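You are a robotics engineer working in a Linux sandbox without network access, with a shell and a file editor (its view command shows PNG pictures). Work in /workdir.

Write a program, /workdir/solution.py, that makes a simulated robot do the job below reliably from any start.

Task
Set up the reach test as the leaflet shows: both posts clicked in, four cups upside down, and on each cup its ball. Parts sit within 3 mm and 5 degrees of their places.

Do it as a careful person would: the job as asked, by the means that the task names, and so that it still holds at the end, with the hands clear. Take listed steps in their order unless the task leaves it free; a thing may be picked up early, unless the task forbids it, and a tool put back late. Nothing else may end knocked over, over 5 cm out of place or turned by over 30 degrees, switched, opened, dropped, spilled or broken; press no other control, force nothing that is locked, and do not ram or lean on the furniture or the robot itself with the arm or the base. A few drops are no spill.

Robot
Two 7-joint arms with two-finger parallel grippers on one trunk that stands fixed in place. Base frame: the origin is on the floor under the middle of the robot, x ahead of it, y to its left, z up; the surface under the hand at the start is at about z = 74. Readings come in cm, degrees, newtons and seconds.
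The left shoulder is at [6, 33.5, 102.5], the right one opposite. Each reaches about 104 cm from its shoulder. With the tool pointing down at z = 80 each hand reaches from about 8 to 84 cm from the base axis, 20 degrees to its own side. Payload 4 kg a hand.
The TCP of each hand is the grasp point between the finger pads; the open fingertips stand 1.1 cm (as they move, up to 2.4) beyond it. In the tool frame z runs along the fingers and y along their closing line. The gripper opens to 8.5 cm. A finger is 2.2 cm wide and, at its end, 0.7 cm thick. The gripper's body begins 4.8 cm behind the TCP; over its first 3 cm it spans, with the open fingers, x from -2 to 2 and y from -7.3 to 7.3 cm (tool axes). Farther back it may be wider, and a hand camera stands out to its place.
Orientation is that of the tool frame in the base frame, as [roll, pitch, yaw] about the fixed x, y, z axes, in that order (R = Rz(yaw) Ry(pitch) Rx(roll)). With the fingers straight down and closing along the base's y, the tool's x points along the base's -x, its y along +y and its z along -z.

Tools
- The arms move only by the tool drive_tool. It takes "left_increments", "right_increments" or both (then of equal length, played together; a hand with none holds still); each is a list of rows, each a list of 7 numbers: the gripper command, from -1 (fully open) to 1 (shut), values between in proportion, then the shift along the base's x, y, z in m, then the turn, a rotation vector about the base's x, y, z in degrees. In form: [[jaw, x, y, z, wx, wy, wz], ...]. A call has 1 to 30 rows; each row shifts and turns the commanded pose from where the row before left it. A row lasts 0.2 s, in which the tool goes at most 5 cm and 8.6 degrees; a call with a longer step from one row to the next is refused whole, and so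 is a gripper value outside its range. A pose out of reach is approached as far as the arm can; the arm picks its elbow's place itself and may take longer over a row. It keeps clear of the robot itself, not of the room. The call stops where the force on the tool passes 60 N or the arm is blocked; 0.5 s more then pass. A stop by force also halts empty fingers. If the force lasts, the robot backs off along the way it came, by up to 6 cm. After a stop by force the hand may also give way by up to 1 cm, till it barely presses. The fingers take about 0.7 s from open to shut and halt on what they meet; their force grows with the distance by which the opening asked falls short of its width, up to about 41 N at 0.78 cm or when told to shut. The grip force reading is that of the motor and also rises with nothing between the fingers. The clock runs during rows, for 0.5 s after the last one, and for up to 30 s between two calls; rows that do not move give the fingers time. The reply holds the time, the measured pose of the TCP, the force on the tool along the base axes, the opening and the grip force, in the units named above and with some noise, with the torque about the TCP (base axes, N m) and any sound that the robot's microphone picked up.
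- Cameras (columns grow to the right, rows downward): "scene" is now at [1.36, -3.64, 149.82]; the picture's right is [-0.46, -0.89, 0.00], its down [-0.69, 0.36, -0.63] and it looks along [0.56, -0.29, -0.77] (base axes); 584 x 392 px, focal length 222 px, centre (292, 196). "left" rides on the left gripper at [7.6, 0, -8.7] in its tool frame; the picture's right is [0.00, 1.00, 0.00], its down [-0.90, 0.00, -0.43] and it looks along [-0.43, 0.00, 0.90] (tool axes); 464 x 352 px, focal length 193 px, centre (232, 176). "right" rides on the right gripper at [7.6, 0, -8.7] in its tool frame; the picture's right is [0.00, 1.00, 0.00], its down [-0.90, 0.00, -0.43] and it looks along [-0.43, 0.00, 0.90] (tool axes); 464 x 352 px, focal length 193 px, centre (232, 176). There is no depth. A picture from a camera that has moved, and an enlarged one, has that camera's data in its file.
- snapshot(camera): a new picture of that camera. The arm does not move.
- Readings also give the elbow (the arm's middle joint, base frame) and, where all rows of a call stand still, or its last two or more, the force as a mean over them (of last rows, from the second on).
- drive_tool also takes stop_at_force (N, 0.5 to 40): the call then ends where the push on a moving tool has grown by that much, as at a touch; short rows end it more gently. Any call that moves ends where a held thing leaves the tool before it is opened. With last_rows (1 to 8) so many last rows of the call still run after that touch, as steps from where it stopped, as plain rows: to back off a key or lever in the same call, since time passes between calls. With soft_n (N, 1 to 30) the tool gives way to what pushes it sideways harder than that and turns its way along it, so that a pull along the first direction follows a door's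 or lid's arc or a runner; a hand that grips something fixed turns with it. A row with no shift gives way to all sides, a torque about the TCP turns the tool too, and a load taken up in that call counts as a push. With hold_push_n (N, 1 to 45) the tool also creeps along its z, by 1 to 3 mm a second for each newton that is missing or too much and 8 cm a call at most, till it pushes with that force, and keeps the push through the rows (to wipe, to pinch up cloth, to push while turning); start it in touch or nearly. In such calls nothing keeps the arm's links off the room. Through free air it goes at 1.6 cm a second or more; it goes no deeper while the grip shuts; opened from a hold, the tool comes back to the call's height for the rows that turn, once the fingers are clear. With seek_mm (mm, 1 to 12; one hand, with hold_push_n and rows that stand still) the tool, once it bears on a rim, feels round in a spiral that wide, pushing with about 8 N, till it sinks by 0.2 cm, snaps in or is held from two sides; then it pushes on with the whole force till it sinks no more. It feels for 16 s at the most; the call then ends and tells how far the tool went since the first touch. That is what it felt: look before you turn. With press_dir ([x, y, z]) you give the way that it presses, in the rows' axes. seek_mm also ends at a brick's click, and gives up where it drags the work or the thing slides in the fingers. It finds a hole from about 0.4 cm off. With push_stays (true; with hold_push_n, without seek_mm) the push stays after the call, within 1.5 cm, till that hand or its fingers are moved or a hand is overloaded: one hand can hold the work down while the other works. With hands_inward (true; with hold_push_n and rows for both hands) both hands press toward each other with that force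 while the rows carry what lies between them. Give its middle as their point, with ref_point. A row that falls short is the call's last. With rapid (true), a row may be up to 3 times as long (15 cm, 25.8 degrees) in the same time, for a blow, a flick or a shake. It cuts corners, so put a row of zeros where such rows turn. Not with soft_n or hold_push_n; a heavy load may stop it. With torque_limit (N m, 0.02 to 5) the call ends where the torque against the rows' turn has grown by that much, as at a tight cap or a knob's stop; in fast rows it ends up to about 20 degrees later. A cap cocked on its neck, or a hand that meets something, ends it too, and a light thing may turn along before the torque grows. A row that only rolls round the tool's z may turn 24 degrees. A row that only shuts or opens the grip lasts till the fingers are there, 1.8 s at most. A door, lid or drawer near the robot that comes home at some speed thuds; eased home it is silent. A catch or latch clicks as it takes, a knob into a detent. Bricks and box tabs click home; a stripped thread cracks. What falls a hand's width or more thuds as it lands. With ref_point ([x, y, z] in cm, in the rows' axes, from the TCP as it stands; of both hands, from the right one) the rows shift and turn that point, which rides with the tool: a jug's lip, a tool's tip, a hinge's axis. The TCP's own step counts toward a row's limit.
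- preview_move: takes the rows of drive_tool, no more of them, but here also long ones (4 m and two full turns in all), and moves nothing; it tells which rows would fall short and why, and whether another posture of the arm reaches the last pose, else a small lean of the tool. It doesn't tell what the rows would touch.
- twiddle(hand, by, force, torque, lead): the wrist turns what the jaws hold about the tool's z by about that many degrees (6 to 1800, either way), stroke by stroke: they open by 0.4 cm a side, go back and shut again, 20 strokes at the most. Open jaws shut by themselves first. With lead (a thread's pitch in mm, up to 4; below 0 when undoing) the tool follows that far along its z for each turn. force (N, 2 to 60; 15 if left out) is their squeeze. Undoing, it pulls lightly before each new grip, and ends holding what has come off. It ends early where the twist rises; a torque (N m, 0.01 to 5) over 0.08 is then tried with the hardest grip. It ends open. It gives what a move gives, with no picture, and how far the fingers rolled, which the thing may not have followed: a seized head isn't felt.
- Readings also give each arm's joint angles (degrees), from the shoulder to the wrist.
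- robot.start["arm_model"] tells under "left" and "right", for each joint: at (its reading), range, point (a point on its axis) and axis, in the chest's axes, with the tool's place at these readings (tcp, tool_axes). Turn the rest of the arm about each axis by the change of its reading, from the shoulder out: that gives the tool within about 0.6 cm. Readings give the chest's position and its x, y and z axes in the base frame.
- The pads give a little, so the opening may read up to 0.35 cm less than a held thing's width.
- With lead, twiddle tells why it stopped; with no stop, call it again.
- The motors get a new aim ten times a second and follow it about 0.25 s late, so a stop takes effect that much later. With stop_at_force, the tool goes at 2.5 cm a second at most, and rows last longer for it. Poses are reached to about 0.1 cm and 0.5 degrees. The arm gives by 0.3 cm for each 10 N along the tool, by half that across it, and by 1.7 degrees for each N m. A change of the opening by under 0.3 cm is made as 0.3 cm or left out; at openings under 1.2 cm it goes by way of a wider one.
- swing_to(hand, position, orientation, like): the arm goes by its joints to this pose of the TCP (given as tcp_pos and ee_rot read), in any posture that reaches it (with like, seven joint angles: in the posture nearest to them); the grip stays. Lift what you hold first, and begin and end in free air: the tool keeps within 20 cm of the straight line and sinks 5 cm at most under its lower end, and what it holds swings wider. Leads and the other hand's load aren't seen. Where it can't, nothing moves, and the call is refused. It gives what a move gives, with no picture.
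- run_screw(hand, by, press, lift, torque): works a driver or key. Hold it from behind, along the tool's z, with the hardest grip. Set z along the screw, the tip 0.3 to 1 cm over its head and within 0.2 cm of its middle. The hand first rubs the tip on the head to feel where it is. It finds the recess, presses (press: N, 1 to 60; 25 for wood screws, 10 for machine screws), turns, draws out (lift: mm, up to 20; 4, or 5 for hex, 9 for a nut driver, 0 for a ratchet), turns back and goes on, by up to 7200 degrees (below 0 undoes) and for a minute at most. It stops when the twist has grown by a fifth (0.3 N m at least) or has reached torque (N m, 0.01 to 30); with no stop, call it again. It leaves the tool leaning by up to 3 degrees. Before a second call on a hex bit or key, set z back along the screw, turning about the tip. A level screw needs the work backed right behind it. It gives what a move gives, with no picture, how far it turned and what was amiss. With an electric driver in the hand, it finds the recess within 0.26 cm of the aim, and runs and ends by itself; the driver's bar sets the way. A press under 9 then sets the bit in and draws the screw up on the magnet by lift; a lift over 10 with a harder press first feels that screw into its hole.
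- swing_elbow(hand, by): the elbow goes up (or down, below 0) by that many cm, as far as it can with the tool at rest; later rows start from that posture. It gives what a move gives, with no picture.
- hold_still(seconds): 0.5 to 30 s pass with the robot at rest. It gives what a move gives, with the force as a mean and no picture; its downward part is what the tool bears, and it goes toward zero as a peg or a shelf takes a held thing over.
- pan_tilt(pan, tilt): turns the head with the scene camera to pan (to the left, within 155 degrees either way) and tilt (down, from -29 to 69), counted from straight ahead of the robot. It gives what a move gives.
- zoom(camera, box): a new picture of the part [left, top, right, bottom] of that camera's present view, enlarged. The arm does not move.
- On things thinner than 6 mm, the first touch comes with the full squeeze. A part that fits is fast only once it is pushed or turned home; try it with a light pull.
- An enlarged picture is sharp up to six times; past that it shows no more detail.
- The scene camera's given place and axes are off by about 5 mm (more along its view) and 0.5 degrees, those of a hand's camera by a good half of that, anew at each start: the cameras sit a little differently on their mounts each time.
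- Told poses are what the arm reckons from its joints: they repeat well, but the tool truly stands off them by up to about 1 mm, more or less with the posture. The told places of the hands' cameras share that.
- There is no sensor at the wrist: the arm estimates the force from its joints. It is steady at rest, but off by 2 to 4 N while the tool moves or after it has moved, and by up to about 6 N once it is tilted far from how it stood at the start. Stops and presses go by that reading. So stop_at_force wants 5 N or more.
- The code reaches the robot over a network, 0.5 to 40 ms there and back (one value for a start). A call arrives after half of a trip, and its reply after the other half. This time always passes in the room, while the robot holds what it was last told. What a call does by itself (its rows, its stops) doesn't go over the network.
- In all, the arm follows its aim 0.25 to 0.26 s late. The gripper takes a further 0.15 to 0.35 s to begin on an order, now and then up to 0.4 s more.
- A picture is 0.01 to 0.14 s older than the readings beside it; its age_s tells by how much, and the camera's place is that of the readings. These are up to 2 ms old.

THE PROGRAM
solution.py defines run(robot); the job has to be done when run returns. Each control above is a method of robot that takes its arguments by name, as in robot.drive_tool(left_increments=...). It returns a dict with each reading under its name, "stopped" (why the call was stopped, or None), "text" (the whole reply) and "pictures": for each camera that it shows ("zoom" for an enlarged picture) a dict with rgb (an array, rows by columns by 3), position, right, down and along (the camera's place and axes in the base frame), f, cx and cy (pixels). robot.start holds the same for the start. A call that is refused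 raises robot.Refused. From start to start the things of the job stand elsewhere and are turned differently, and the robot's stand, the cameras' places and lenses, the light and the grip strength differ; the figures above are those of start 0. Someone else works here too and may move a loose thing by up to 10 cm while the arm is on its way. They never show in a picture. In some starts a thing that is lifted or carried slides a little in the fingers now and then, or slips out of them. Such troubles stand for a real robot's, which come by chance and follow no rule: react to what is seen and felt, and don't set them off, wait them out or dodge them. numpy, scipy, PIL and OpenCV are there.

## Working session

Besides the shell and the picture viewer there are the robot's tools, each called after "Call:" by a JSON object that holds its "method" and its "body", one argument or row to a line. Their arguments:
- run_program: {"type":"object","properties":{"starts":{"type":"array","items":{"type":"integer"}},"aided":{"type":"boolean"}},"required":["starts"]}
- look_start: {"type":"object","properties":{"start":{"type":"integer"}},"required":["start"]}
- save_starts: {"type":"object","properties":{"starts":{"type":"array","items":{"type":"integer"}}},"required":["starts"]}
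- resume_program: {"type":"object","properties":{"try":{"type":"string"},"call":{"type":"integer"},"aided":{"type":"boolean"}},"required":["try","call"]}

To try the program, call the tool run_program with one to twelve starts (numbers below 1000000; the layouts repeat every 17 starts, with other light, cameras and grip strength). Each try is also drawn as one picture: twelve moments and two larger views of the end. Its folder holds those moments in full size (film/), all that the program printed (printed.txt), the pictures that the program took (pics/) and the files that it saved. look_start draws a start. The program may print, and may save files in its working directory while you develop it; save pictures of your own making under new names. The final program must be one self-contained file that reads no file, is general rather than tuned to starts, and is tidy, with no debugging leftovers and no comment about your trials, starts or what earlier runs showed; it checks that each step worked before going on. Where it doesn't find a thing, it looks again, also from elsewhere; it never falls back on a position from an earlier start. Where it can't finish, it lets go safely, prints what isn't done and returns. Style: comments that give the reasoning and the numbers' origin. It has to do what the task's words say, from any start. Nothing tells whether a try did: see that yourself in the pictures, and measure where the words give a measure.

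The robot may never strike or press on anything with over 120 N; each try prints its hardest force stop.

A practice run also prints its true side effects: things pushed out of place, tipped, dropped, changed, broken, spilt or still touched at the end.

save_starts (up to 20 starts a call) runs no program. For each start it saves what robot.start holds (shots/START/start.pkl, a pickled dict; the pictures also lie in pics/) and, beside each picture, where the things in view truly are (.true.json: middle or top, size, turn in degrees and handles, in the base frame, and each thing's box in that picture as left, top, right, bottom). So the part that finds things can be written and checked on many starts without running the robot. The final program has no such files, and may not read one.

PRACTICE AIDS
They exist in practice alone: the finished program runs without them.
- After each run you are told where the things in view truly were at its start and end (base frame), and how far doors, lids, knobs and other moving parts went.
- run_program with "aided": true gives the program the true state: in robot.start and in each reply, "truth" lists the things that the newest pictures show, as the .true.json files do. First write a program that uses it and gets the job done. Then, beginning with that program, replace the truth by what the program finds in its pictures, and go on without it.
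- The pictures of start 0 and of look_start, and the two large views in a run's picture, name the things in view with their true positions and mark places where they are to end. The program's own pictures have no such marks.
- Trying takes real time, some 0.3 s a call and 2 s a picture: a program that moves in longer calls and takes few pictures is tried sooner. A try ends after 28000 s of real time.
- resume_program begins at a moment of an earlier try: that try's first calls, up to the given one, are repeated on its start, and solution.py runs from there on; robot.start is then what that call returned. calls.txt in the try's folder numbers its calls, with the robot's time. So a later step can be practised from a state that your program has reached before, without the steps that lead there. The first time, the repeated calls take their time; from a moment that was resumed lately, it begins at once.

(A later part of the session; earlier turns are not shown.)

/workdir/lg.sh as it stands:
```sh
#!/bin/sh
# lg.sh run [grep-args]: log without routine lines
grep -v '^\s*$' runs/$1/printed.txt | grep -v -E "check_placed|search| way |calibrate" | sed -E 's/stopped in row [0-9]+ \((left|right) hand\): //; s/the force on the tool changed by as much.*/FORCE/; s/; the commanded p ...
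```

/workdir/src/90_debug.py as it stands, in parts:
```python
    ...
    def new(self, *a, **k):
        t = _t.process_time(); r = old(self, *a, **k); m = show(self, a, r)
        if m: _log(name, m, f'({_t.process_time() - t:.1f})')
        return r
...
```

```bash
cd /workdir && cat src/50_plan.py
```

```text
# ---------------------------------------------------------------- planning

HOVER = 6.0                             # the hand looks from this far above its work, then goes straight down
PLAY = 1.6                              # the fingers open this much wider than the part
SWIVELS = np.arange(-60, 61, 15)
LEANS = np.arange(-150, 151, 15)
# Costs of picking and placing: about 6 with room to spare, 17 with gaps of 2 or 3 mm, 50 with 1.5 mm.
AWKWARD, HOPELESS = 17, 50

# Poses for a part, the cost of getting on from each to its seat, and whether they are that seat.
Goals = namedtuple("Goals", "poses onward seated")
Grasp = namedtuple("Grasp", "cost hand tool swivel goals")


def grasps(shape):
    """Tool poses (ROLLS x LEANS) in a part's frame. All close across its axis; a positive lean
    lowers the camera's side, so that it sees under the part."""
    steep = (np.abs(LEANS) > 110)[:, None]      # from its lower end, with the tips short of its top
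    return (pose(steep * shape.waist * UP, slants(ROLLS, LEANS) @ POINT_DOWN)
            @ pose((shape.depth - 0.5 * steep - fingertip(shape.width)) * UP))


def lean_of(tools):
    return np.degrees(np.arctan2(-tools[..., 2, 0], -tools[..., 2, 2]))


class Planner:
    """Chooses postures and ways that keep an arm clear of the room, the parts and the other arm."""

    def __init__(self, hands, parts):
        self.hands, self.parts, self.room = hands, parts, None
        self.random = np.random.default_rng(0)

    def distance(self, points, without):
        """From points (n x 3) to the room and to all parts but those named; right up to about 8 cm."""
        distance = self.room.distance(points)
        for part in self.parts:
            if part.pose is not None and part not in without:
                near = np.abs(points - part.pose[:3, 3]).max(1) < 16
                distance[near] = np.minimum(distance[near], part.shape.distance(part.pose, points[near]))
        return distance

    def gaps(self, hand, centres, radii, without=None):
        """Least gap between an arm's spheres (... x n x 3) and all but the table top."""
        other = self.hands[self.hands[0] is hand]
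        robot = np.r_[np.column_stack(arm_spheres(other.arm, other.joints)),
                      np.c_[apply(other.tool, [[0, 0, -3], [2, 0, -12], [0, 0, -21]]), [8, 9.5, 5]],
                      [[0, 0, z, 14] for z in range(80, 151, 10)]]                  # trunk and head
        points = centres.reshape(-1, 3)
        distance = np.minimum(self.distance(points, (without, hand.part)),
                              (cdist(points, robot[:, :3]) - robot[:, 3]).min(1))
        return (distance.reshape(centres.shape[:-1]) - radii).min(-1)

    def rate(self, hand, tools, width, without=None, rise=HOVER, play=PLAY):
        """The cost (inf where it can't be done) and the best elbow swivel for coming down by `rise`
        to each tool pose, and working the fingers there round something this wide. An easy one
        costs about 2."""
        cost = np.full((len(tools), len(SWIVELS)), np.inf)
        lean = lean_of(tools)
        # Coming straight down needs a level closing line; a joint near its end throws the elbow about.
        some = np.flatnonzero((np.abs(tools[:, 2, 1]) < 0.2) & (lean > -50) & (lean < 70))
        q = hand.arm.inverse(np.stack([tools[some], shifted(tools[some], rise * UP)])[:, :, None], SWIVELS)
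        slack = hand.arm.slack(q).min(0) * (np.abs(q[1] - q[0]).max(-1) < 30)
        usable = slack.max(1) > 10
        if usable.any():
            some, q, slack = some[usable], np.nan_to_num(q[:, usable]), slack[usable]
            bulk = np.unique(np.r_[hand_spheres(width), hand_spheres(width + play)], axis=0)
            centres = apply(tools[some], bulk[:, :3])
            hand_gap = np.min([self.gaps(hand, centres + up * UP, bulk[:, 3], without)
                               for up in np.linspace(0, rise, 4)], 0)
            hand_gap[(centres[..., 2] - bulk[:, 3]).min(1) < self.room.level + 0.25] = 0
            arm_gap = self.gaps(hand, *arm_spheres(hand.arm, q)).min(0)
            sight = apply(tools[some], np.linspace(CAMERA[:3, 3], 0, 6)[1:-1])
            blind = self.gaps(hand, sight, 1.0, without) < 0
            with np.errstate(divide="ignore"):
                cost[some] = ((2 / np.maximum(hand_gap - 0.1, 0) + ((lean[some] - 30) / 35) ** 2 + 5 * blind)[:, None]
                              + 4 / np.maximum(arm_gap - 0.7, 0) + 8 / np.maximum(slack - 10, 0)
                              + (SWIVELS / 60) ** 2)
        return cost.min(1), SWIVELS[cost.argmin(1)]

    def best_placing(self, hand, joints, part, in_hand, goals):
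        """(cost, goal pose, swivel) for the easiest of the goals, from these joint angles and with
        the part held like this."""
        tools = goals.poses @ np.linalg.inv(in_hand)
        cost, swivel = self.rate(hand, tools, part.shape.width, part)
        cost += goals.onward + np.nan_to_num(np.abs(hand.arm.inverse(tools, swivel) - joints).max(1)) / 80
        return cost.min(), goals.poses[cost.argmin()], swivel[cost.argmin()]

    def best_picking(self, part, place, goals):
        """The easiest grasp that gets the part from this place to one of the goals."""
        best = Grasp(np.inf, None, None, None, goals)
        tools = place @ grasps(part.shape)
        for hand in self.hands:
            cost, swivel = (a.reshape(tools.shape[:2]) for a in
                            self.rate(hand, tools.reshape(-1, 4, 4), part.shape.width, part))
            cost += part.troubles * self.random.uniform(0, 2, cost.shape)   # don't repeat what failed
            if goals.seated and part.shape.kind == "post":
                cost[:, LEANS < 25] = np.inf        # the disc would hide the peg from the camera
            for k in sorted(zip(cost.argmin(0), range(len(LEANS))), key=cost.__getitem__):
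                if cost[k] < best.cost:
                    total = cost[k] + self.best_placing(hand, hand.arm.inverse(tools[k], swivel[k]), part,
                                                        part.shape.held(place, tools[k]), goals)[0]
                    if total < best.cost:
                        best = Grasp(total, hand, tools[k], swivel[k], goals)
        return best

    def seat(self, part):
        return Goals(part.goal(self.room.plate) @ part.shape.twins, 0.0, True)

    def free_places(self, part):
        """Where on the bare table the part can be let go, to stand or to lie with its top toward the
        robot. It may be let go 25 degrees askew: a cup topples from 48, a post on its disc from 70."""
        shape, level = part.shape, self.room.level
        spots = np.array([[x, y, level + 1] for x in range(32, 60, 2) for y in range(-32, 31, 2)])
        space = np.where(self.room.open_table(spots), self.distance(spots, [part]), 0)
        crowding = np.maximum(8 - space, 0) + np.linalg.norm(spots[:, :2] - [44, -5], axis=1) / 10
        rolls, spheres = pose(np.zeros(3), about(2, ROLLS)), shape.spheres()
        poses, onward = [], []

        def offer(places, cost):
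            places = np.array([place for place in places if self.clearance(part, place, spheres) > 2]).reshape(-1, 4, 4)
            poses.append((places[:, None] @ (shape.twins if shape is BALL else rolls)).reshape(-1, 4, 4))
            onward.append(np.full(len(poses[-1]), min(cost, 40)))

        for _ in range(4):
            spot = spots[crowding.argmin()]
            crowding[np.linalg.norm(spots - spot, axis=1) < 9] = np.inf
            if shape is not TALL_POST:      # on its 2 cm peg that would tip too easily
                standing = shape.resting(spot, level)
                cost = self.best_picking(part, standing, self.seat(part)).cost
                offer([standing], cost)
                if shape is CUP:
                    offer([shape.resting(spot, level, heading, 25) for heading in ROLLS], cost + 1)
            after = Goals(poses[-1], onward[-1], False) if shape is CUP else self.seat(part)
            for tilt, heading in product(shape.rests[1:2], range(120, 241, 30)):
                middle = spot + (shape.foot - 3) * about(2, heading)[:, 0]
                lying = [shape.resting(middle, level, heading, tilt + askew) for askew in (0, 25)]
                cost = self.best_picking(part, lying[0], after).cost if len(after.poses) else np.inf
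                offer(lying[:1], cost)
                offer(lying[1:], cost + 1)
        if not sum(map(len, poses)):
            raise Trouble("no free place on the table")
        return Goals(np.concatenate(poses), np.concatenate(onward), False)

    def clearance(self, part, place, spheres):
        return (self.distance(apply(place, spheres[:, :3]), [part]) - spheres[:, 3]).min()

    def best_shove(self, part):
        """The easiest way to push a part into the open with the shut fingers: a Grasp whose tool
        pose is behind the part, and how far to push from there."""
        hull, spheres = apply(part.pose, part.shape.hull), part.shape.spheres()
        middle, fingers = (hull.min(0) + hull.max(0)) / 2, hand_spheres(0)
        turns = slants(ROLLS, (-30, -15, 0, 15, 30, 45)) @ POINT_DOWN
        best = (Grasp(np.inf, None, None, None, None), None)
        for roll, sign in product(range(len(ROLLS)), (1, -1)):
            way = sign * turns[roll, 0, :, 1]       # along the closing line, with a finger's flat back
            # The tips, 0.7 cm thick, start 0.7 cm behind the part and pass over the 1.2 cm plate.
            start = middle - way * (((middle - hull) @ way).max() + 1.4)
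            start[2] = self.room.floor(middle) + 1.55
            tools = pose(start, turns[roll]) @ pose(-fingertip(0) * UP)
            tools[:, 2, 3] += start[2] - (apply(tools, fingers[:, :3])[..., 2] - fingers[:, 3]).min(1)
            for hand in self.hands:
                cost, swivel = self.rate(hand, tools, 0, play=0)
                for length in np.arange(2, 13, 2) if np.isfinite(cost.min()) else ():
                    cost = np.maximum(cost, self.rate(hand, shifted(tools, length * way), 0, part, play=0)[0])
                    if self.clearance(part, shifted(part.pose, length * way + 0.5 * UP), spheres) < 0:
                        break
                    end = np.array([[*(middle + length * way)[:2], self.room.level + 0.6]])
                    space = np.where(self.room.open_table(end + 8 * way), self.distance(end, [part]), 0)[0]
                    total = cost.min() + 3 * max(7 - space, 0) + length / 4 + part.troubles * self.random.uniform(0, 2)
                    if length > 2 and total < best[0].cost:
                        best = (Grasp(total, hand, tools[cost.argmin()], swivel[cost.argmin()], None), length * way)
        return best

    def way(self, hand, target, swivel):
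        """Joint postures to pass on the way to the target, the last being the target's own."""
        arm, bulk = hand.arm, hand.bulk()
        start, end = hand.joints, arm.inverse(target, swivel)
        if arm.slack(end) < 0:
            raise Trouble("out of reach")

        def gaps_at(q):
            centres = apply(arm.forward(q)[2], bulk[:, :3])
            # The arm model is good to 1 cm, and the links' spheres are 1 cm larger than the links.
            return np.min([self.gaps(hand, centres, bulk[:, 3]),
                           (centres[..., 2] - bulk[:, 3]).min(-1) - self.room.level,
                           self.gaps(hand, *arm_spheres(arm, q)) + 1], 0)

        def raised(tool, turned, heights):
            return [[q] for q in (arm.inverse(shifted(tool, h * UP), turned) for h in heights) if arm.slack(q) > 0]

        outs = [[]] + raised(hand.tool, arm.swivel(start), (5, 12))
        ins = [[]] + raised(target, swivel, (5, 12))
        middle = (([start] + outs[-1])[-1] + ([end] + ins[-1])[-1]) / 2
        detours = [q for q in middle + self.random.normal(0, 16, (60, 7)) if arm.slack(q) > 0]
        routes = [a + b for a in outs for b in ins] + [outs[-1] + [q] + ins[-1] for q in detours]
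        needed = min(1.5, gaps_at(np.array([start, end])).min() - 0.3)
        best = (np.inf, None)
        for route in routes:
            stops = [start, *route, end]
            q = np.concatenate([np.linspace(a, b, int(np.abs(b - a).max() / 2) + 2)
                                for a, b in zip(stops, stops[1:])])
            gaps = gaps_at(q)
            crowding = np.sum(np.maximum(3.5 - gaps, 0) ** 2)
            if gaps.min() > needed:
                best = min(best, (crowding + len(q) / 10, stops), key=lambda option: option[0])
                if crowding < 3:
                    break
        if best[1] is None:
            raise Trouble("no clear way")
        return [q for a, b in zip(best[1], best[1][1:]) for q in legs(arm, a, b)]

    def go(self, hand, target, swivel):
        stops = self.way(hand, target, swivel)
        while stops:
            try:
                hand.swing(hand.arm.forward(stops[0])[2] if stops[1:] else target, stops[0])
                stops.pop(0)
            except Refusal:
                if np.abs(stops[0] - hand.joints).max() < 15:
                    raise
                stops.insert(0, (hand.joints + stops[0]) / 2)


def legs(arm, start, end):
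    """Halve a swing till each piece is well within swing_to's bounds (20 cm aside, 5 cm down) and
    leaves no doubt about which way round the tool turns."""
    track = arm.forward(np.linspace(start, end, 21))[2][:, :3, 3]
    aside = np.linalg.norm(track - np.linspace(track[0], track[-1], 21), axis=1).max()
    if aside < 12 and track[:, 2].min() > track[[0, -1], 2].min() - 3 and np.abs(end - start).max() < 100:
        return [end]
    return legs(arm, start, (start + end) / 2) + legs(arm, (start + end) / 2, end)
```

```bash
cd /workdir && sed -n 1,260p src/60_job.py
```

```text
# ---------------------------------------------------------------- the job

class Job:
    def __init__(self, robot):
        self.link = Link(robot)
        self.hands = [Hand(self.link, side) for side in ("left", "right")]
        self.head = Camera(self.link, "scene")
        self.parts = leaflet_steps()
        self.planner = Planner(self.hands, self.parts)
        self.level, self.plate, self.calibrated = TABLE_LEVEL, None, False
        self.wide, self.overviews = None, []
        self.hemmed_in = None       # a part that must come out before those around it are put back

    # ------------------------------------------------------------ looking

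    def screen(self, view, part=None, plate=False):
        """Mark in a view what hides this part (or the plate), or can't be told from it by colour."""
        view.hidden[:] = 0
        for hand in self.hands:
            spheres = hand_spheres(hand.opening)
            view.hide_spheres(apply(hand.tool, spheres[:, :3]), spheres[:, 3])
            view.hide_spheres(*arm_spheres(hand.arm, hand.joints))
        if part is None and not plate:
            return view
        if part is not None and part.colour == "blue":
            view.hidden |= view.silhouette(PLATE_BLUE, self.plate, 0.1)
        depth = np.inf if plate or part.pose is None else np.linalg.norm(part.pose[:3, 3] - view.pose[:3, 3])
        for other in self.parts:
            if other is not part and other.pose is not None and (
                    np.linalg.norm(other.pose[:3, 3] - view.pose[:3, 3]) < depth
                    or other.colour in alike(part.colour)):
                view.hidden |= view.silhouette(other.shape.solids, other.pose, 0.15)
        return view

    def locate(self, view, part, reach, headings=(0,)):
        """Refit a part near where it was last seen: (pose, support, visible)."""
        self.screen(view, part)
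        return max((fit_resting(view, *part.look(part.pose, view), part.pose @ pose(np.zeros(3), about(2, heading)), reach)
                    for heading in headings), key=lambda result: result[1])

    def search(self, view):
        """Check the loose parts against a view, and seek those that aren't where they were."""
        for part in self.parts:
            if not part.placed and part.pose is not None:
                place, support, visible = self.locate(view, part, 0.5)
                if visible > 0.4 and (support < 0.65 or np.linalg.norm((place - part.pose)[:3, 3]) > 0.4):
                    part.pose = None
        for part in self.parts:
            if part.pose is None and self.calibrated and (not isinstance(part.seat, Part) or part.seat.placed):
                part.pose = part.goal(self.plate)       # it may have fallen onto its seat
                place, support, visible = self.locate(view, part, 0.6)
                part.pose = place if support > 0.75 and visible > 0.5 else None
        missing = [part for part in self.parts if part.pose is None]
        while missing:
            # Of parts that share a colour, the clearest match goes first and is then masked out.
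            (quality, place), part = max(((find_part(self.screen(view, part), part, self.planner.room), part)
                                          for part in missing if part.colour == missing[0].colour),
                                         key=lambda result: result[0][0])
            part.pose = place
            missing.remove(part)

    def seek(self, part):
        """Look for a lost part all over the table: from the head, then from close by with the hands."""
        spots = [np.array([x, y, self.level]) for y in (-10, -36, 16, 42) for x in (70, 47, 24)]
        for by_hand, spot in product((False, True), spots):
            if by_hand:
                hand = self.hands[int(spot[1] < 0)]
                try:
                    self.park(self.hands[self.hands[0] is hand])
                    self.look_at(hand, spot, 35, 0, 15)
                except Trouble:
                    continue
            view = hand.camera.snapshot() if by_hand else self.head.zoom([spot], 18)
            part.pose = find_part(self.screen(view, part), part, self.planner.room)[1]
            if part.pose is not None:
                self.account_for([part])
                return
        raise Lost("it is nowhere to be seen")

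    def survey(self):
        """With both arms aside, map the room and the parts anew from the head."""
        for hand in self.hands:
            self.park(hand)
        self.wide = self.wide or self.head.snapshot()
        if not self.calibrated:
            self.plate = find_plate(self.wide, self.level)
            if self.plate is None:
                raise Trouble("the plate isn't in sight")
        view = self.head.zoom(apply(self.plate, [[30, 30, 0], [30, -38, 0], [-26, 28, 0], [-26, -38, 0]]), 2)
        self.overviews = [self.screen(view), self.screen(self.wide)]
        self.planner.room = Room(self.overviews, self.level, self.plate)
        self.check_placed()
        self.search(view)
        for view in self.overviews:
            self.screen(view).hidden |= view.silhouette([PLATE_SLAB, *PLATE_BLUE], self.plate, 0.7)
        self.account_for([part for part in self.parts if part.pose is not None])

    def account_for(self, parts):
        """Whatever else the head's views show on the table is an obstacle."""
        for view, part in product(self.overviews, parts):
            view.hidden |= view.silhouette([part.shape.hull], part.pose, 0.7)
        self.planner.room.add_clutter(self.overviews)

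    def check_placed(self):
        """See that the top of each stack is in its place; what bears it must then be right too."""
        placed = [part for part in self.parts if part.placed]
        if not placed:
            return
        view = self.head.zoom(np.concatenate([apply(part.pose, part.shape.hull) for part in placed]), 2)
        for part in reversed(placed):
            if not any(other.placed and other.seat is part for other in placed):
                place, support, visible = self.locate(view, part, 0.4)
                # This view is good to 0.07 cm. Aim well inside the task's 3 mm, but not for ever.
                tolerance = 0.3 if part.shape.kind == "post" else min(0.19 + 0.04 * part.redone, 0.3)
                if visible > 0.25:
                    part.pose = place if support > 0.5 else None
                    if part.pose is None or not self.in_place(part, place, tolerance):
                        print(f"The {part.name} isn't seen in its place.")
                        part.placed, part.redone = False, part.redone + 1

    def in_place(self, part, place, tolerance, tilt=4):
        goal = part.goal(self.plate)
        return (np.linalg.norm(place[:3, 3] - goal[:3, 3]) < tolerance
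                and (part.shape is BALL or angle(place[:3, 2], UP) < tilt))

    # ------------------------------------------------------------ getting ready

    def park(self, hand):
        """Ahead of its shoulder, above the leaflet's height and out of the head's view of the table."""
        target = pose([52, 34 * hand.outward, self.level + 40], about(2, 60 * hand.outward) @ POINT_DOWN)
        if np.linalg.norm(hand.tool[:3, 3] - target[:3, 3]) > 1:
            self.planner.go(hand, target, 0)

    def look_at(self, hand, point, distance, roll, lean):
        """Bring the hand's camera to face a point from this distance, about so rolled and leant."""
        turns = (slants(ROLLS, LEANS) @ POINT_DOWN).reshape(-1, 3, 3)
        # 8 degrees off the tool's z is the middle of the view that the fingers leave free.
        tools = pose(point - turns @ (CAMERA[:3, 3] + distance * about(1, -8)[:, 2]), turns)
        cost, swivel = self.planner.rate(hand, tools, FULL_OPEN - PLAY, rise=0)
        cost += (wrap(np.repeat(ROLLS, len(LEANS)) - roll) / 25) ** 2 + ((lean_of(tools) - lean) / 10) ** 2
        if not np.isfinite(cost.min()):
            raise Trouble("no posture to look from")
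        self.planner.go(hand, tools[cost.argmin()], swivel[cost.argmin()])

    def calibrate(self):
        """Fit the plate's place and the three cameras' mounts to views of its four seats.

        Seen with the tool rolled and leant in different ways, a mount's error moves the seats about
        while the plate's own place doesn't.
        """
        seats, views = np.concatenate(PLATE_BLUE), {}
        for k, hand in enumerate(self.hands):
            for roll, lean in ((60, 0), (150, 0), (75, 40), (0, 40)):
                self.look_at(hand, self.plate[:3, 3], 27, roll * hand.outward, lean)
                views[self.screen(hand.camera.zoom(apply(self.plate, seats), 4), plate=True)] = k
            self.park(hand)
        found = [place for place in (find_plate(view, self.level) for view in list(views)[::3])
                 if place is not None]
        if not found:
            raise Trouble("the hands' cameras don't show the plate")
        rough = pose(np.median(found, 0)[:3, 3], found[0][:3, :3])

        def plate(x):
            return pose(rough[:3, 3] + x[:3], about(2, x[3]) @ rough[:3, :3])

        def mount(x, k):
            return nudge(x[4 + 6 * k:10 + 6 * k])

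        error = np.array([0.5, 0.5, 0.8, 0.5, 0.5, 0.5])    # as told for the head; a good half for a hand
        x, support, _ = fit(list(views), PLATE_BLUE, ("blue",),
                            lambda x, view: np.linalg.inv(view.told @ mount(x, views[view])) @ plate(x),
                            np.r_[1, 1, 0.3, 2, 0.6 * error, 0.6 * error], 1.2)
        view = self.screen(self.head.zoom(apply(self.plate, seats), 4), plate=True)
        offset = np.r_[(plate(x) - self.plate)[:3, 3] @ view.told[:3, :3], 0, 0, 0]
        y, head_support, _ = fit([view], PLATE_BLUE, ("blue",),
                                 lambda y, view: np.linalg.inv(view.told @ nudge(y)) @ plate(x), error, 1.0, offset)
        if min(support, head_support) < 0.6:
            raise Trouble("the views of the plate don't agree")
        for k, hand in enumerate(self.hands):
            hand.camera.mount = mount(x, k)
        self.head.mount, self.plate, self.wide, self.calibrated = nudge(y), plate(x), None, True
        self.level = self.plate[2, 3] - PLATE_THICK
        for part in self.parts:
            part.pose = None

    # ------------------------------------------------------------ picking up

    def choose(self, part, aside):
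        """The grasp for taking the part to its seat or, where that is easier, by way of a free place."""
        options = [] if aside else [self.planner.best_picking(part, part.pose, self.planner.seat(part))]
        if aside or options[0].cost > AWKWARD:
            options.append(self.planner.best_picking(part, part.pose, self.planner.free_places(part)))
        return min(options, key=lambda grasp: grasp.cost + 3 * (not grasp.goals.seated))

    def hover(self, grasp, opening):
        self.park(self.hands[self.hands[0] is grasp.hand])
        grasp.hand.grip(opening)
        self.planner.go(grasp.hand, shifted(grasp.tool, HOVER * UP), grasp.swivel)

    def follow(self, hand, part, tool):
        """Look at the part from above the tool pose, and return that pose corrected; or None if the
        part is found too far off for that."""
        before = part.pose
        upright = abs(before[2, 2]) > 0.9
        # From the head, a standing post's disc hides how its peg is turned.
        headings = (0, 30, -30) if upright and part.shape.kind == "post" else (0,)
        view = hand.camera.zoom(apply(before, part.shape.hull), 2)
        part.pose, support, visible = self.locate(view, part, 0.8, headings)
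        if support < 0.55 or visible < 0.3:
            part.pose = None
            part.pose = find_part(self.screen(hand.camera.snapshot(), part), part, self.planner.room)[1]
            if part.pose is None:
                raise Trouble("it is no longer where it was")
        elif np.linalg.norm((part.pose - before)[:3, 3]) < 0.7:
            spin = np.eye(3) if upright or part.shape is BALL else about(2, heading_of(part.pose[:3, 2]) - heading_of(before[:3, 2]))
            return pose(part.pose[:3, 3] + spin @ (tool - before)[:3, 3], spin @ tool[:3, :3])
        self.account_for([part])
        return None

    def pick(self, hand, part, tool):
        hand.move(shifted(tool, HOVER * UP))
        hand.move(tool, stop_at_force=8)
        view = hand.camera.zoom(apply(part.pose, part.shape.hull), 1.5)
        place, support, visible = self.locate(view, part, 0.5)
        off = (place - part.pose)[:3, 3] @ view.pose[:3, :3] * [1, 1, 0.5]      # the range is seen half as well
        if visible > 0.25 and (support < 0.5 or np.linalg.norm(off) > 0.55):
            raise Trouble("it isn't between the fingers")
        hand.take(part)
        part.placed = False
        hand.move(shifted(hand.tool, HOVER * UP))

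    def shove(self, part, grasp, push):
        self.hover(grasp, 0)
        grasp.hand.move(grasp.tool, stop_at_force=8)
        part.pose, part.shoves = None, part.shoves + 1
        grasp.hand.line(shifted(grasp.tool, push), stop_at_force=8)
        grasp.hand.move(shifted(grasp.hand.tool, -0.7 * unit(push)))
        grasp.hand.move(shifted(grasp.hand.tool, HOVER * UP))

    def make_room(self, part):
        """There is no room for the fingers round the part: push it into the open or, failing that,
        take away what is nearest to it, loose parts before placed ones."""
        def gap(other):
            return other.shape.distance(other.pose, apply(part.pose, part.shape.hull)).min()

        near = [other for other in self.parts if other.pose is not None and gap(other) < 6
                and not (other.placed and other.shape.kind == "post")]
        for other in sorted(near, key=lambda other: (other.placed, other.shoves > 1, other is not part, gap(other))):
            other = self.top_of(other)
            if other is not part and self.choose(other, aside=True).cost < HOPELESS:
                self.hemmed_in = part if other.placed else self.hemmed_in
                return self.transfer(other, aside=True)
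            if not other.placed and other.shoves < 4:
                grasp, push = self.planner.best_shove(other)
                if grasp.hand is not None:
                    return self.shove(other, grasp, push)
        raise Trouble("there is no room to grasp it or to push it free")
```

```bash
cd /workdir && sed -n 261,500p src/60_job.py; cat src/90_debug.py
```

```text
    # ------------------------------------------------------------ putting down

    def measure_held(self, hand, view):
        """Update the held part's pose in the hand: it may have slid or pivoted between the pads."""
        part, tool, before = hand.part, hand.tool, hand.in_hand
        part.pose = tool @ before
        self.screen(view, part)

        def held(x):
            return pose(before[:3, 3] + x[:3], turn(x[3:6]) @ before[:3, :3])

        def in_camera(x, view):
            return np.linalg.inv(view.pose) @ tool @ np.diag([1, 1 - part.shape.give * (1 + x[6]), 1, 1]) @ held(x)

        for reach in (0.4, 1.2):
            x, support, visible = fit([view], *part.look(part.pose, view), in_camera,
                                      np.r_[np.array([1, 0.25, 1, 10, 15, 10]) * reach, 0.5], reach)
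            if visible < 0.2 and hand.grips:
                return      # something hides it, but it is felt; the head checks it afterwards
            if support > 0.7 and visible > 0.2:
                hand.in_hand = part.shape.held(held(x), np.eye(4))
                part.pose = tool @ hand.in_hand
                return
        raise Trouble("it isn't seen in the hand")

    def seat_offset(self, view, part):
        """How far to aim off: what is left of the arm's and camera's errors shows in the seat's place."""
        if isinstance(part.seat, Part):
            solids, colours, place = part.seat.shape.solids, alike(part.seat.colour), part.seat.pose
            self.screen(view, part.seat)
        else:
            solids, colours, place = [PLATE_BLUE[(SOCKETS + BOSSES).index(part.seat)]], ("blue",), self.plate
            self.screen(view, plate=True)
        x, support, visible = fit([view], solids, colours,
                                  lambda x, view: np.linalg.inv(view.pose) @ shifted(place, x), [0.1, 0.1, 0.1], 0.3)
        if support < 0.5 and visible > 0.3:
            raise Trouble("its seat isn't as it should be")
        if isinstance(part.seat, Part):     # go halfway to where the head saw the bearing part stand
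            x[:2] += (place - part.seat.goal(self.plate))[:2, 3] / 2
        return x

    def carry(self, hand, goals):
        """Bring the held part over the easiest of the goal poses, and return that one."""
        cost, goal, swivel = self.planner.best_placing(hand, hand.joints, hand.part, hand.in_hand, goals)
        if not np.isfinite(cost):
            raise Trouble("no room for the hand to put it there")
        self.planner.go(hand, shifted(goal @ np.linalg.inv(hand.in_hand), HOVER * UP), swivel)
        return goal

    def aligned(self, hand, goal):
        """The tool pose that puts the held part at the goal; a round part isn't turned about its axis."""
        now = hand.tool @ hand.in_hand
        if hand.part.shape is CUP:
            spin = turn_between(goal[:3, :3], now[:3, :3]) @ goal[:3, 2]
            goal = goal @ pose(np.zeros(3), about(2, spin))
        return goal @ np.linalg.inv(hand.in_hand)

    def release(self, hand):
        part, hand.part = hand.part, None
        part.pose = hand.tool @ hand.in_hand
        hand.grip(part.shape.width + PLAY)
        hand.move(shifted(hand.tool, HOVER * UP))

    def set_down(self, hand, goals, look=True):
        part = hand.part
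        goal = self.carry(hand, goals)
        if look:
            self.measure_held(hand, hand.camera.zoom(apply(hand.tool @ hand.in_hand, part.shape.hull), 1.5))
        tool = self.aligned(hand, goal)
        hand.move(shifted(tool, HOVER * UP))
        hand.line(tool, stop_at_force=6)
        self.release(hand)

    def put_on_seat(self, hand):
        part, planned_for = hand.part, None
        height = 3.0 + SOCKET_DEPTH * (part.shape.kind == "post")
        for _ in range(7):
            if planned_for is None:
                goal, planned_for = self.carry(hand, self.planner.seat(part)), hand.in_hand
                hand.move(shifted(self.aligned(hand, goal), height * UP))
            points = np.r_[apply(hand.tool @ hand.in_hand, part.shape.hull),
                           apply(shifted(goal, -part.shape.foot * UP), lathe([(2.7, 0), (2.7, -2)]) @ goal[:3, :3])]
            view = hand.camera.zoom(points, 1)
            self.measure_held(hand, view)
            if differ(hand.in_hand, planned_for, 0.6, 8):       # it slid: the hand needs its room elsewhere
                planned_for = None
                continue
            seat = shifted(goal, self.seat_offset(view, part))
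            tool = self.aligned(hand, seat)
            above, before = shifted(tool, height * UP), hand.tool
            hand.move(above)
            if differ(above, before, 0.4, 4):       # too long a correction to trust without a new look
                continue
            if part.shape.kind == "post":
                seated = self.click_in(hand, tool)
            else:
                hand.line(tool, 1.0, stop_at_force=6)
                self.measure_held(hand, hand.camera.zoom(apply(tool @ hand.in_hand, part.shape.hull), 1))
                # Caught on the seat's top it would be 0.7 cm too high, or tilted by 9 degrees.
                seated = self.in_place(part, shifted(part.pose, goal[:3, 3] - seat[:3, 3]), 0.3, 6)
            if seated:
                self.release(hand)
                if part.shape is BALL:
                    self.centre_ball(hand, part, tool)
                part.placed, part.pose = True, goal
                return
            hand.move(shifted(hand.tool, height * UP))
        raise Trouble("it doesn't settle on its seat")

    def centre_ball(self, hand, ball, tool):
        """A ball stays wherever in the dimple it is let go, and the hand's camera may err by 2 mm.
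        Look from the head, and from the same tool pose move the ball by what is missing."""
        for _ in range(2):
            goal = ball.pose = ball.goal(self.plate)
            ball.pose, support, visible = self.locate(self.head.zoom(apply(goal, BALL.hull), 2), ball, 0.4)
            missing = (goal - ball.pose)[:3, 3] * [1, 1, 0]
            if visible < 0.6 or support < 0.7 or not 0.14 < np.linalg.norm(missing) < 0.5:
                return
            hand.move(tool, stop_at_force=8)
            hand.take(ball)
            for step in (0.5 * UP, missing):
                tool = shifted(tool, step)
                hand.move(tool)
            tool = shifted(tool, -0.5 * UP)
            hand.line(tool, 0.5, stop_at_force=6)
            self.release(hand)

    def click_in(self, hand, home):
        """Slide the peg into its socket and press it home; tells whether it clicked and holds."""
        clicks, down = self.link.clicks, [0, 0, -1]
        hand.move(shifted(home, (SOCKET_DEPTH + 0.4) * UP), 1.0)
        hand.line(shifted(home, 0.2 * UP), 0.2, stop_at_force=8)
        if hand.height(home) > SOCKET_DEPTH / 2:        # it stands on the rim
            hand.drive(20, hold_push_n=20, seek_mm=3, press_dir=down)
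        for force in (20, 28, 36):
            if self.link.clicks == clicks and hand.height(home) < SOCKET_DEPTH / 2:
                hand.drive(10, hold_push_n=force, press_dir=down)
        if self.link.clicks == clicks:
            return False
        # Ease off, then pull lightly: a post that is home takes about 20 N to come out.
        pressed = hand.tool
        for _ in range(2):
            hand.line(shifted(pressed, 1.2 * UP), 0.1, stop_at_force=6)
        return hand.height(pressed) < 0.3

    # ------------------------------------------------------------ the whole

    def transfer(self, part, aside):
        """Bring the part one move nearer to its seat, or set it aside."""
        if part.pose is None:
            self.seek(part)
        for _ in range(4):
            grasp = self.choose(part, aside)
            if grasp.cost > HOPELESS:
                return self.make_room(part)
            self.hover(grasp, part.shape.width + PLAY)
            tool = self.follow(grasp.hand, part, grasp.tool)
            if tool is not None:
                break
        else:
            raise Trouble("it isn't seen in one place twice")
        if part.shape.kind != "post" and not aside and self.in_place(part, part.pose, 0.12):
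            part.placed = True
            return
        self.pick(grasp.hand, part, tool)
        if part is self.hemmed_in:
            self.hemmed_in = None
        if grasp.goals.seated:
            self.put_on_seat(grasp.hand)
        else:
            self.set_down(grasp.hand, grasp.goals)

    def top_of(self, part):
        """The part itself or, if it bears others, the uppermost of them."""
        for other in self.parts:
            if other.seat is part and other.pose is not None and self.in_place(other, other.pose, 1.5, 30):
                return self.top_of(other)
        return part

    def let_go(self):
        """After a trouble: put down what is still held, open the fingers and come up from the table."""
        for hand in self.hands:
            try:
                if hand.part is not None:
                    hand.drive(4)       # time for the fingers to shut if they are empty
                if hand.part is not None and hand.grips:
                    hand.move(shifted(hand.tool, 3 * UP))
                    self.set_down(hand, self.planner.free_places(hand.part), look=False)
            except Trouble as trouble:
                print(f"Putting the {hand.part.name if hand.part else 'part'} aside: {trouble}.")
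                if hand.part is not None and hand.grips:
                    hand.line(shifted(hand.tool, (self.level + 2 - hand.tool[2, 3]) * UP), stop_at_force=6)
            if hand.part is not None:
                hand.part.pose, hand.part = None, None
            if hand.tool[2, 3] < self.level + 20:
                hand.grip(hand.opening + PLAY)
                hand.line(shifted(hand.tool, HOVER * UP), stop_at_force=15)

    def prepare(self, attempt):
        """Face the table, a little differently at each attempt, then find the plate and calibrate."""
        self.link.call("pan_tilt", pan=-12 + (0, 12, -12)[attempt % 3], tilt=52)
        self.wide = None
        self.planner.room = Room([self.screen(self.head.snapshot())], self.level)
        self.survey()
        self.calibrate()

    def run(self):
        """Always take the first part that isn't in its place, so that anything undone is done again."""
        tries = dict.fromkeys([None, *self.parts], 0)
        while max(tries.values()) < 14:
            part = None
            try:
                if not self.calibrated:
                    self.prepare(tries[None])
                self.survey()
                part = next((part for part in self.parts if not part.placed), None)
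                if part is None:
                    print("The reach test is set up.")
                    return
                top = self.top_of(self.hemmed_in or part)
                self.transfer(top, aside=top is not part)
            except Trouble as trouble:
                if part is not None:
                    part.troubles += 1
                print(f"{part.name.capitalize() if part else 'Looking round'}: {trouble}.")
                self.let_go()
                tries[part] += 6 * isinstance(trouble, Lost)    # two whole searches are enough
            tries[part] += 1
        print("Not done:", ", ".join(part.name for part in self.parts if not part.placed) or "the last check")


def run(robot):
    Job(robot).run()


# ======== dev only
import time as _t, traceback as _tb, pickle as _pk
np.set_printoptions(precision=2, suppress=True, linewidth=200)
_N = [0]; _J = [None]; _calls = [0]
def _log(*a): print(f"[{_calls[0]} {_J[0].link.readings['time_s']:.0f}s]" if _J[0] else '', *a, flush=True)
_call = Link.call
def _lcall(self, control, **a):
    _calls[0] += 1
    r = _call(self, control, **a)
    extra = [l for l in r.get('text', '').split('\n') if any(k in l.lower() for k in ('heard', 'touch'))]
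    if (r.get("stopped") or extra) and not QUIET or 'hold_push_n' in a or a.get('stop_at_force', 0) == 6:
        side = a.get('hand') or ('left' if 'left_increments' in a else 'right')
        _log('   ', control, side, 'z', r[side + '_tcp_pos'][2], 'F', r[side + '_force'], 'stopped:', str(r.get('stopped'))[:110], [e[:70] for e in extra])
    return r
Link.call = _lcall
SAVE = True; QUIET = False
_vi = View.__init__
def _vinit(self, picture, gain=1.0, mount=np.eye(4)):
    _vi(self, picture, gain, mount); self.gain = gain; self.name = picture
View.__init__ = _vinit
_base = [0]
_fit = fit
def fit(views, solids, colour, in_camera, spread, reach, start=0.0):
    import sys
    x, s, v = _fit(views, solids, colour, in_camera, spread, reach, start)
    f = sys._getframe(1); names = []
    while f: names.append(f.f_code.co_name); f = f.f_back
    who = next((n for n in names if n in ('centre_ball', 'measure_held', 'seat_offset', 'calibrate', 'follow', 'pick', 'check_placed', 'find_part', 'find_plate', 'search')), '?')
    if who not in ('find_part', 'find_plate', 'search'):
        _N[0] += 1
        _log(f'  fit#{_N[0]} {who} {'+'.join(colour)} x={x} sup={s:.2f} vis={v:.2f}')
        ims = []
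        for view in views:
            im = np.uint8(np.clip(view.rgb * 255, 0, 255)); im[view.hidden > 0] //= np.array([1, 2, 1], np.uint8)
            pl = in_camera(x, view); p, n = view.outline(solids, pl); uv = view.pixels(apply(pl, p))
            off, seen = view.edges(colour, uv, n, 5, view.f / pl[2, 3]) if colour == ('blue',) else view.rim(uv, n, 3)
            for (u, w), o in zip(uv, off): cv2.circle(im, (int(u * 16), int(w * 16)), 16, (0, 255, 0) if abs(o) < max(1.2, .09 * view.f / pl[2, 3]) else (255, 0, 0), -1, cv2.LINE_AA, 4)
            ims.append(im)
        if len(views) == 1 and SAVE:
            _pk.dump(dict(pic={**view.name, 'rgb': cv2.imencode('.png', view.name['rgb'], [cv2.IMWRITE_PNG_COMPRESSION, 3])[1]}, gain=view.gain, pose=view.pose, hidden=np.packbits(view.hidden > 0), place=pl, first=in_camera(0 * x, view), colour=colour, solids=solids, who=who), open(f'f{_N[0]:03d}.pkl', 'wb'))
        if len(ims) == 8: ims = [np.vstack([np.hstack(ims[:4]), np.hstack(ims[4:])])]
        cv2.imwrite(f'f{_N[0]:03d}_{who}.jpg', ims[0][..., ::-1])
    return x, s, v
def _wrap(cls, name, show):
    old = getattr(cls, name)
    def new(self, *a, **k):
        t = _t.process_time(); r = old(self, *a, **k); m = show(self, a, r)
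        if m: _log(name, m, f'({_t.process_time() - t:.1f})')
        return r
    setattr(cls, name, new)
def _tl(T): return f'{T[:3, 3]} roll {np.degrees(np.arctan2(-T[0, 1], T[1, 1])):.0f} lean {lean_of(T):.0f}'
_wrap(Job, 'choose', lambda s, a, r: f'{a[0].name} at {a[0].pose[:3, 3]} tilt {angle(a[0].pose[:3, 2], UP):.0f} seated={r.goals.seated} cost {r.cost:.1f} ' + (f'{r.hand.side} {_tl(r.tool)} sw {r.swivel}' if r.hand else ''))
_wrap(Planner, 'best_shove', lambda s, a, r: f'cost {r[0].cost:.1f} ' + (f'{r[0].hand.side} {_tl(r[0].tool)} push {r[1]}' if r[0].hand else ''))
_wrap(Job, 'carry', lambda s, a, r: '' if a[1].seated else f'aside to {r[:3, 3]} tilt {angle(r[:3, 2], UP):.0f} {_tl(a[0].tool)}')
_wrap(Planner, 'way', lambda s, a, r: f'{a[0].side} {_tl(a[1])} sw {a[2]} legs {len(r)}')
_wrap(Hand, 'grip', lambda s, a, r: f'{a[0]:.2f} -> {s.opening} F {s.read("grip_force")}' if s.asked < s.opening - .05 or a[0] < 4.5 else '')
_wrap(Job, 'calibrate', lambda s, a, r: f'plate {s.plate[:3, 3]}')
def _keep(s, a, r):
    _pk.dump(dict(plate=s.plate, level=s.level, mounts=[c.mount for c in (s.head, s.hands[0].camera, s.hands[1].camera)], parts=[(p.pose, p.placed) for p in s.parts], start=_S[0], asked=[h.asked for h in s.hands]), open(f'state{_calls[0]}.pkl', 'wb'))
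    m = [p.name for p in s.parts if p.pose is None]
    return 'missing ' + str(m) if m else ''
_wrap(Job, 'survey', _keep)
_S = [None]
def run(robot):
    import os, types
    try:
        if set(robot.start.get('pictures', {})) >= {'left', 'right'}:
            _S[0] = robot.start
            _J[0] = job = Job(robot)
            job.run()
        else:
            f, _, code = open('/workdir/resume.txt').read().partition('\n'); d = _pk.load(open('/workdir/runs/' + f, 'rb')); _S[0] = d['start']
            _base[0] = _calls[0] = int(f.split('state')[1][:-4])
            _J[0] = job = Job(types.SimpleNamespace(start=d['start']))
            job.link.robot = robot; job.link.readings.update(robot.start)
            job.plate, job.level, job.calibrated = d['plate'], d['level'], True
            for c, m in zip((job.head, job.hands[0].camera, job.hands[1].camera), d['mounts']): c.mount = m
            for p, (a, b) in zip(job.parts, d['parts']): p.pose, p.placed = a, b
            for h, a in zip(job.hands, d['asked']): h.asked = a
            job.planner.room = Room([job.screen(job.head.snapshot())], job.level, job.plate)
            exec(code.strip() or 'job.run()', {**globals(), 'job': job})
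    except Exception: print(''.join(_tb.format_exc().splitlines(True)[-7:]))
    _log('placed', sum(p.placed for p in job.parts))
    print(' ' * 1500)
```

```bash
cd /workdir && ls runs/047_start206 runs/047_start206/film | head -60; ./lg.sh 047_start206 | grep -v "fit#" | head -70
```

```text
runs/047_start206:
calls.txt
f001_calibrate.jpg
f002.pkl
f002_calibrate.jpg
f003.pkl
f003_follow.jpg
f004.pkl
f004_pick.jpg
f005.pkl
f005_measure_held.jpg
f006.pkl
f006_seat_offset.jpg
f007.pkl
f007_check_placed.jpg
f008.pkl
f008_follow.jpg
f009.pkl
f009_follow.jpg
f010.pkl
f010_follow.jpg
f011.pkl
f011_pick.jpg
f012.pkl
f012_measure_held.jpg
f013.pkl
f013_seat_offset.jpg
f014.pkl
f014_check_placed.jpg
f015.pkl
f015_check_placed.jpg
f016.pkl
f016_follow.jpg
f017.pkl
f017_pick.jpg
f018.pkl
f018_measure_held.jpg
f019.pkl
f019_seat_offset.jpg
f020.pkl
f020_measure_held.jpg
f021.pkl
f021_check_placed.jpg
f022.pkl
f022_check_placed.jpg
f023.pkl
f023_follow.jpg
f024.pkl
f024_pick.jpg
f025.pkl
f025_measure_held.jpg
f026.pkl
f026_seat_offset.jpg
f027.pkl
f027_measure_held.jpg
f028.pkl
f028_check_placed.jpg
f029.pkl
f029_check_placed.jpg
f030.pkl
[27 52s] choose tall post at [ 37.61 -10.23 76.71] tilt 77 seated=True cost 8.0 left [ 37.46 -10.16 77.23] roll 152 lean -17 sw 30 (0.0)
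[37 78s] grip 0.00 -> 5.35 F 35.7 (0.0)
[48 96s] drive_tool left z 83.12 F [-3.8, 5.1, 18.7] stopped: None ['heard: snap']
[49 97s] drive_tool left z 83.11 F [2.9, 2.6, -0.2] stopped: FORCE
[50 99s] drive_tool left z 83.12 F [2.6, 2.3, 1.0] stopped: FORCE
[56 111s] choose short post at [69.37 -0.62 78.3 ] tilt 0 seated=True cost 3.8 right [69.09 -0.59 78.78] roll -5 lean 30 sw -15 (0.1)
[63 122s] grip 0.00 -> 5.35 F 35.4 (0.0)
[71 133s] drive_tool right z 80.02 F [-6.5, -3.5, 18.8] stopped: None ['heard: snap']
[72 134s] drive_tool right z 80.02 F [0.0, -0.5, 0.4] stopped: FORCE
[73 135s] drive_tool right z 80.02 F [-1.0, -0.6, -1.1] stopped: FORCE
[78 141s] choose yellow cup at [64.26 15.19 77.25] tilt 0 seated=True cost 4.0 left [64.22 15.51 78.46] roll -82 lean 15 sw 0 (0.4)
[88 163s] grip 3.53 -> 3.72 F 6.7 (0.0)
[89 164s] grip 3.22 -> 3.65 F 17.0 (0.0)
[95 170s] drive_tool left z 84.19 F [-0.1, 1.1, 2.9] stopped: None []
[104 187s] choose black cup at [52.3 10.92 77.25] tilt 0 seated=True cost 4.3 right [52.5 10.67 78.47] roll 129 lean 15 sw 0 (0.4)
[114 208s] grip 3.53 -> 3.72 F 6.8 (0.0)
[115 209s] grip 3.22 -> 3.65 F 16.7 (0.0)
[122 218s] drive_tool right z 87.57 F [-0.9, -1.5, 1.1] stopped: None []
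[131 233s] choose red cup at [36.96 -0.86 77.25] tilt 0 seated=True cost 3.5 left [37.44 -0.46 78.34] roll -140 lean 30 sw 0 (0.5)
[139 251s] grip 3.58 -> 3.77 F 5.9 (0.0)
[140 252s] grip 3.27 -> 3.67 F 16.8 (0.0)
[146 258s] drive_tool left z 79.61 F [-0.3, 2.4, -0.8] stopped: None []
[153 271s] choose purple cup at [59.56 4.85 77.25] tilt 0 seated=True cost 4.8 right [58.97 5.07 78.34] roll -21 lean 30 sw -15 (0.5)
[160 282s] grip 3.59 -> 3.79 F 6.5 (0.0)
[161 283s] grip 3.28 -> 3.72 F 16.6 (0.0)
[169 292s] drive_tool right z 79.61 F [0.8, 0.4, 2.8] stopped: None []
[176 300s] choose blue ball at [ 50.34 -41.03 76.05] tilt 0 seated=True cost 6.0 right [ 50.8 -40.7 77.03] roll -145 lean 30 sw 15 (0.9)
[183 314s] grip 3.10 -> 3.48 F 9.8 (0.0)
[184 315s] grip 2.79 -> 3.36 F 16.9 (0.0)
[191 324s] drive_tool right z 87.43 F [-1.4, 0.3, 0.7] stopped: None []
[198 330s] choose pink ball at [ 43.27 -37.3 76.04] tilt 0 seated=True cost 5.6 right [ 43.73 -36.96 77.03] roll -144 lean 30 sw 15 (1.0)
[205 344s] grip 3.10 -> 3.48 F 9.5 (0.0)
[206 346s] grip 2.79 -> 3.36 F 17.0 (0.0)
[212 353s] drive_tool right z 90.64 F [-2.0, -0.4, 0.3] stopped: None []
[219 361s] choose white ball at [ 70.21 -32.26 76.04] tilt 0 seated=True cost 6.0 right [ 70.2 -31.97 77.13] roll -89 lean 15 sw 0 (1.1)
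[226 373s] grip 3.10 -> 3.43 F 9.1 (0.0)
[227 374s] grip 2.79 -> 3.36 F 17.3 (0.0)
[235 384s] drive_tool right z 82.95 F [-0.3, 0.7, 2.2] stopped: None []
[243 392s] choose yellow ball at [ 61.65 -45.27 76.05] tilt 0 seated=True cost 6.8 right [ 61.69 -44.7 77.04] roll -94 lean 30 sw 0 (0.4)
[251 405s] grip 3.10 -> 3.48 F 9.2 (0.0)
[252 406s] grip 2.79 -> 3.36 F 17.1 (0.0)
[259 416s] drive_tool right z 82.9 F [-0.6, -0.8, -0.5] stopped: None []
The reach test is set up.
[267 423s] placed 10
```

```bash
cd /workdir && ls runs/047_start206/film; ls runs/047_start206 | grep -v '^f[0-9]' | head -40; ls runs/047_start206/pics | head -10
```

```text
00_0s.png
01_16s.png
02_48s.png
03_65s.png
04_89s.png
05_121s.png
06_154s.png
07_193s.png
08_245s.png
09_289s.png
10_361s.png
11_424s.png
calls.txt
film
film.png
pics
printed.txt
solution.py
state104.pkl
state131.pkl
state153.pkl
state176.pkl
state198.pkl
state219.pkl
state243.pkl
state267.pkl
state27.pkl
state56.pkl
state6.pkl
state78.pkl
000_left.json
000_left.png
000_right.json
000_right.png
000_scene.json
000_scene.png
002_scene.json
002_scene.png
006_scene.json
006_scene.png
```

```bash
cd /workdir && python - <<'E'
from PIL import Image
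import glob
fs=sorted(glob.glob('runs/047_start206/film/*.png'))
ims=[Image.open(fs[i]).convert('RGB') for i in (0,2,6,9,10,11)]
w,h=ims[0].size; print(w,h)
o=Image.new('RGB',(w*3,h*2))
for i,im in enumerate(ims): o.paste(im,((i%3)*w,(i//3)*h))
o.thumbnail((1700,1200)); o.save('v/a.png')
E
```

```text
640 400
```

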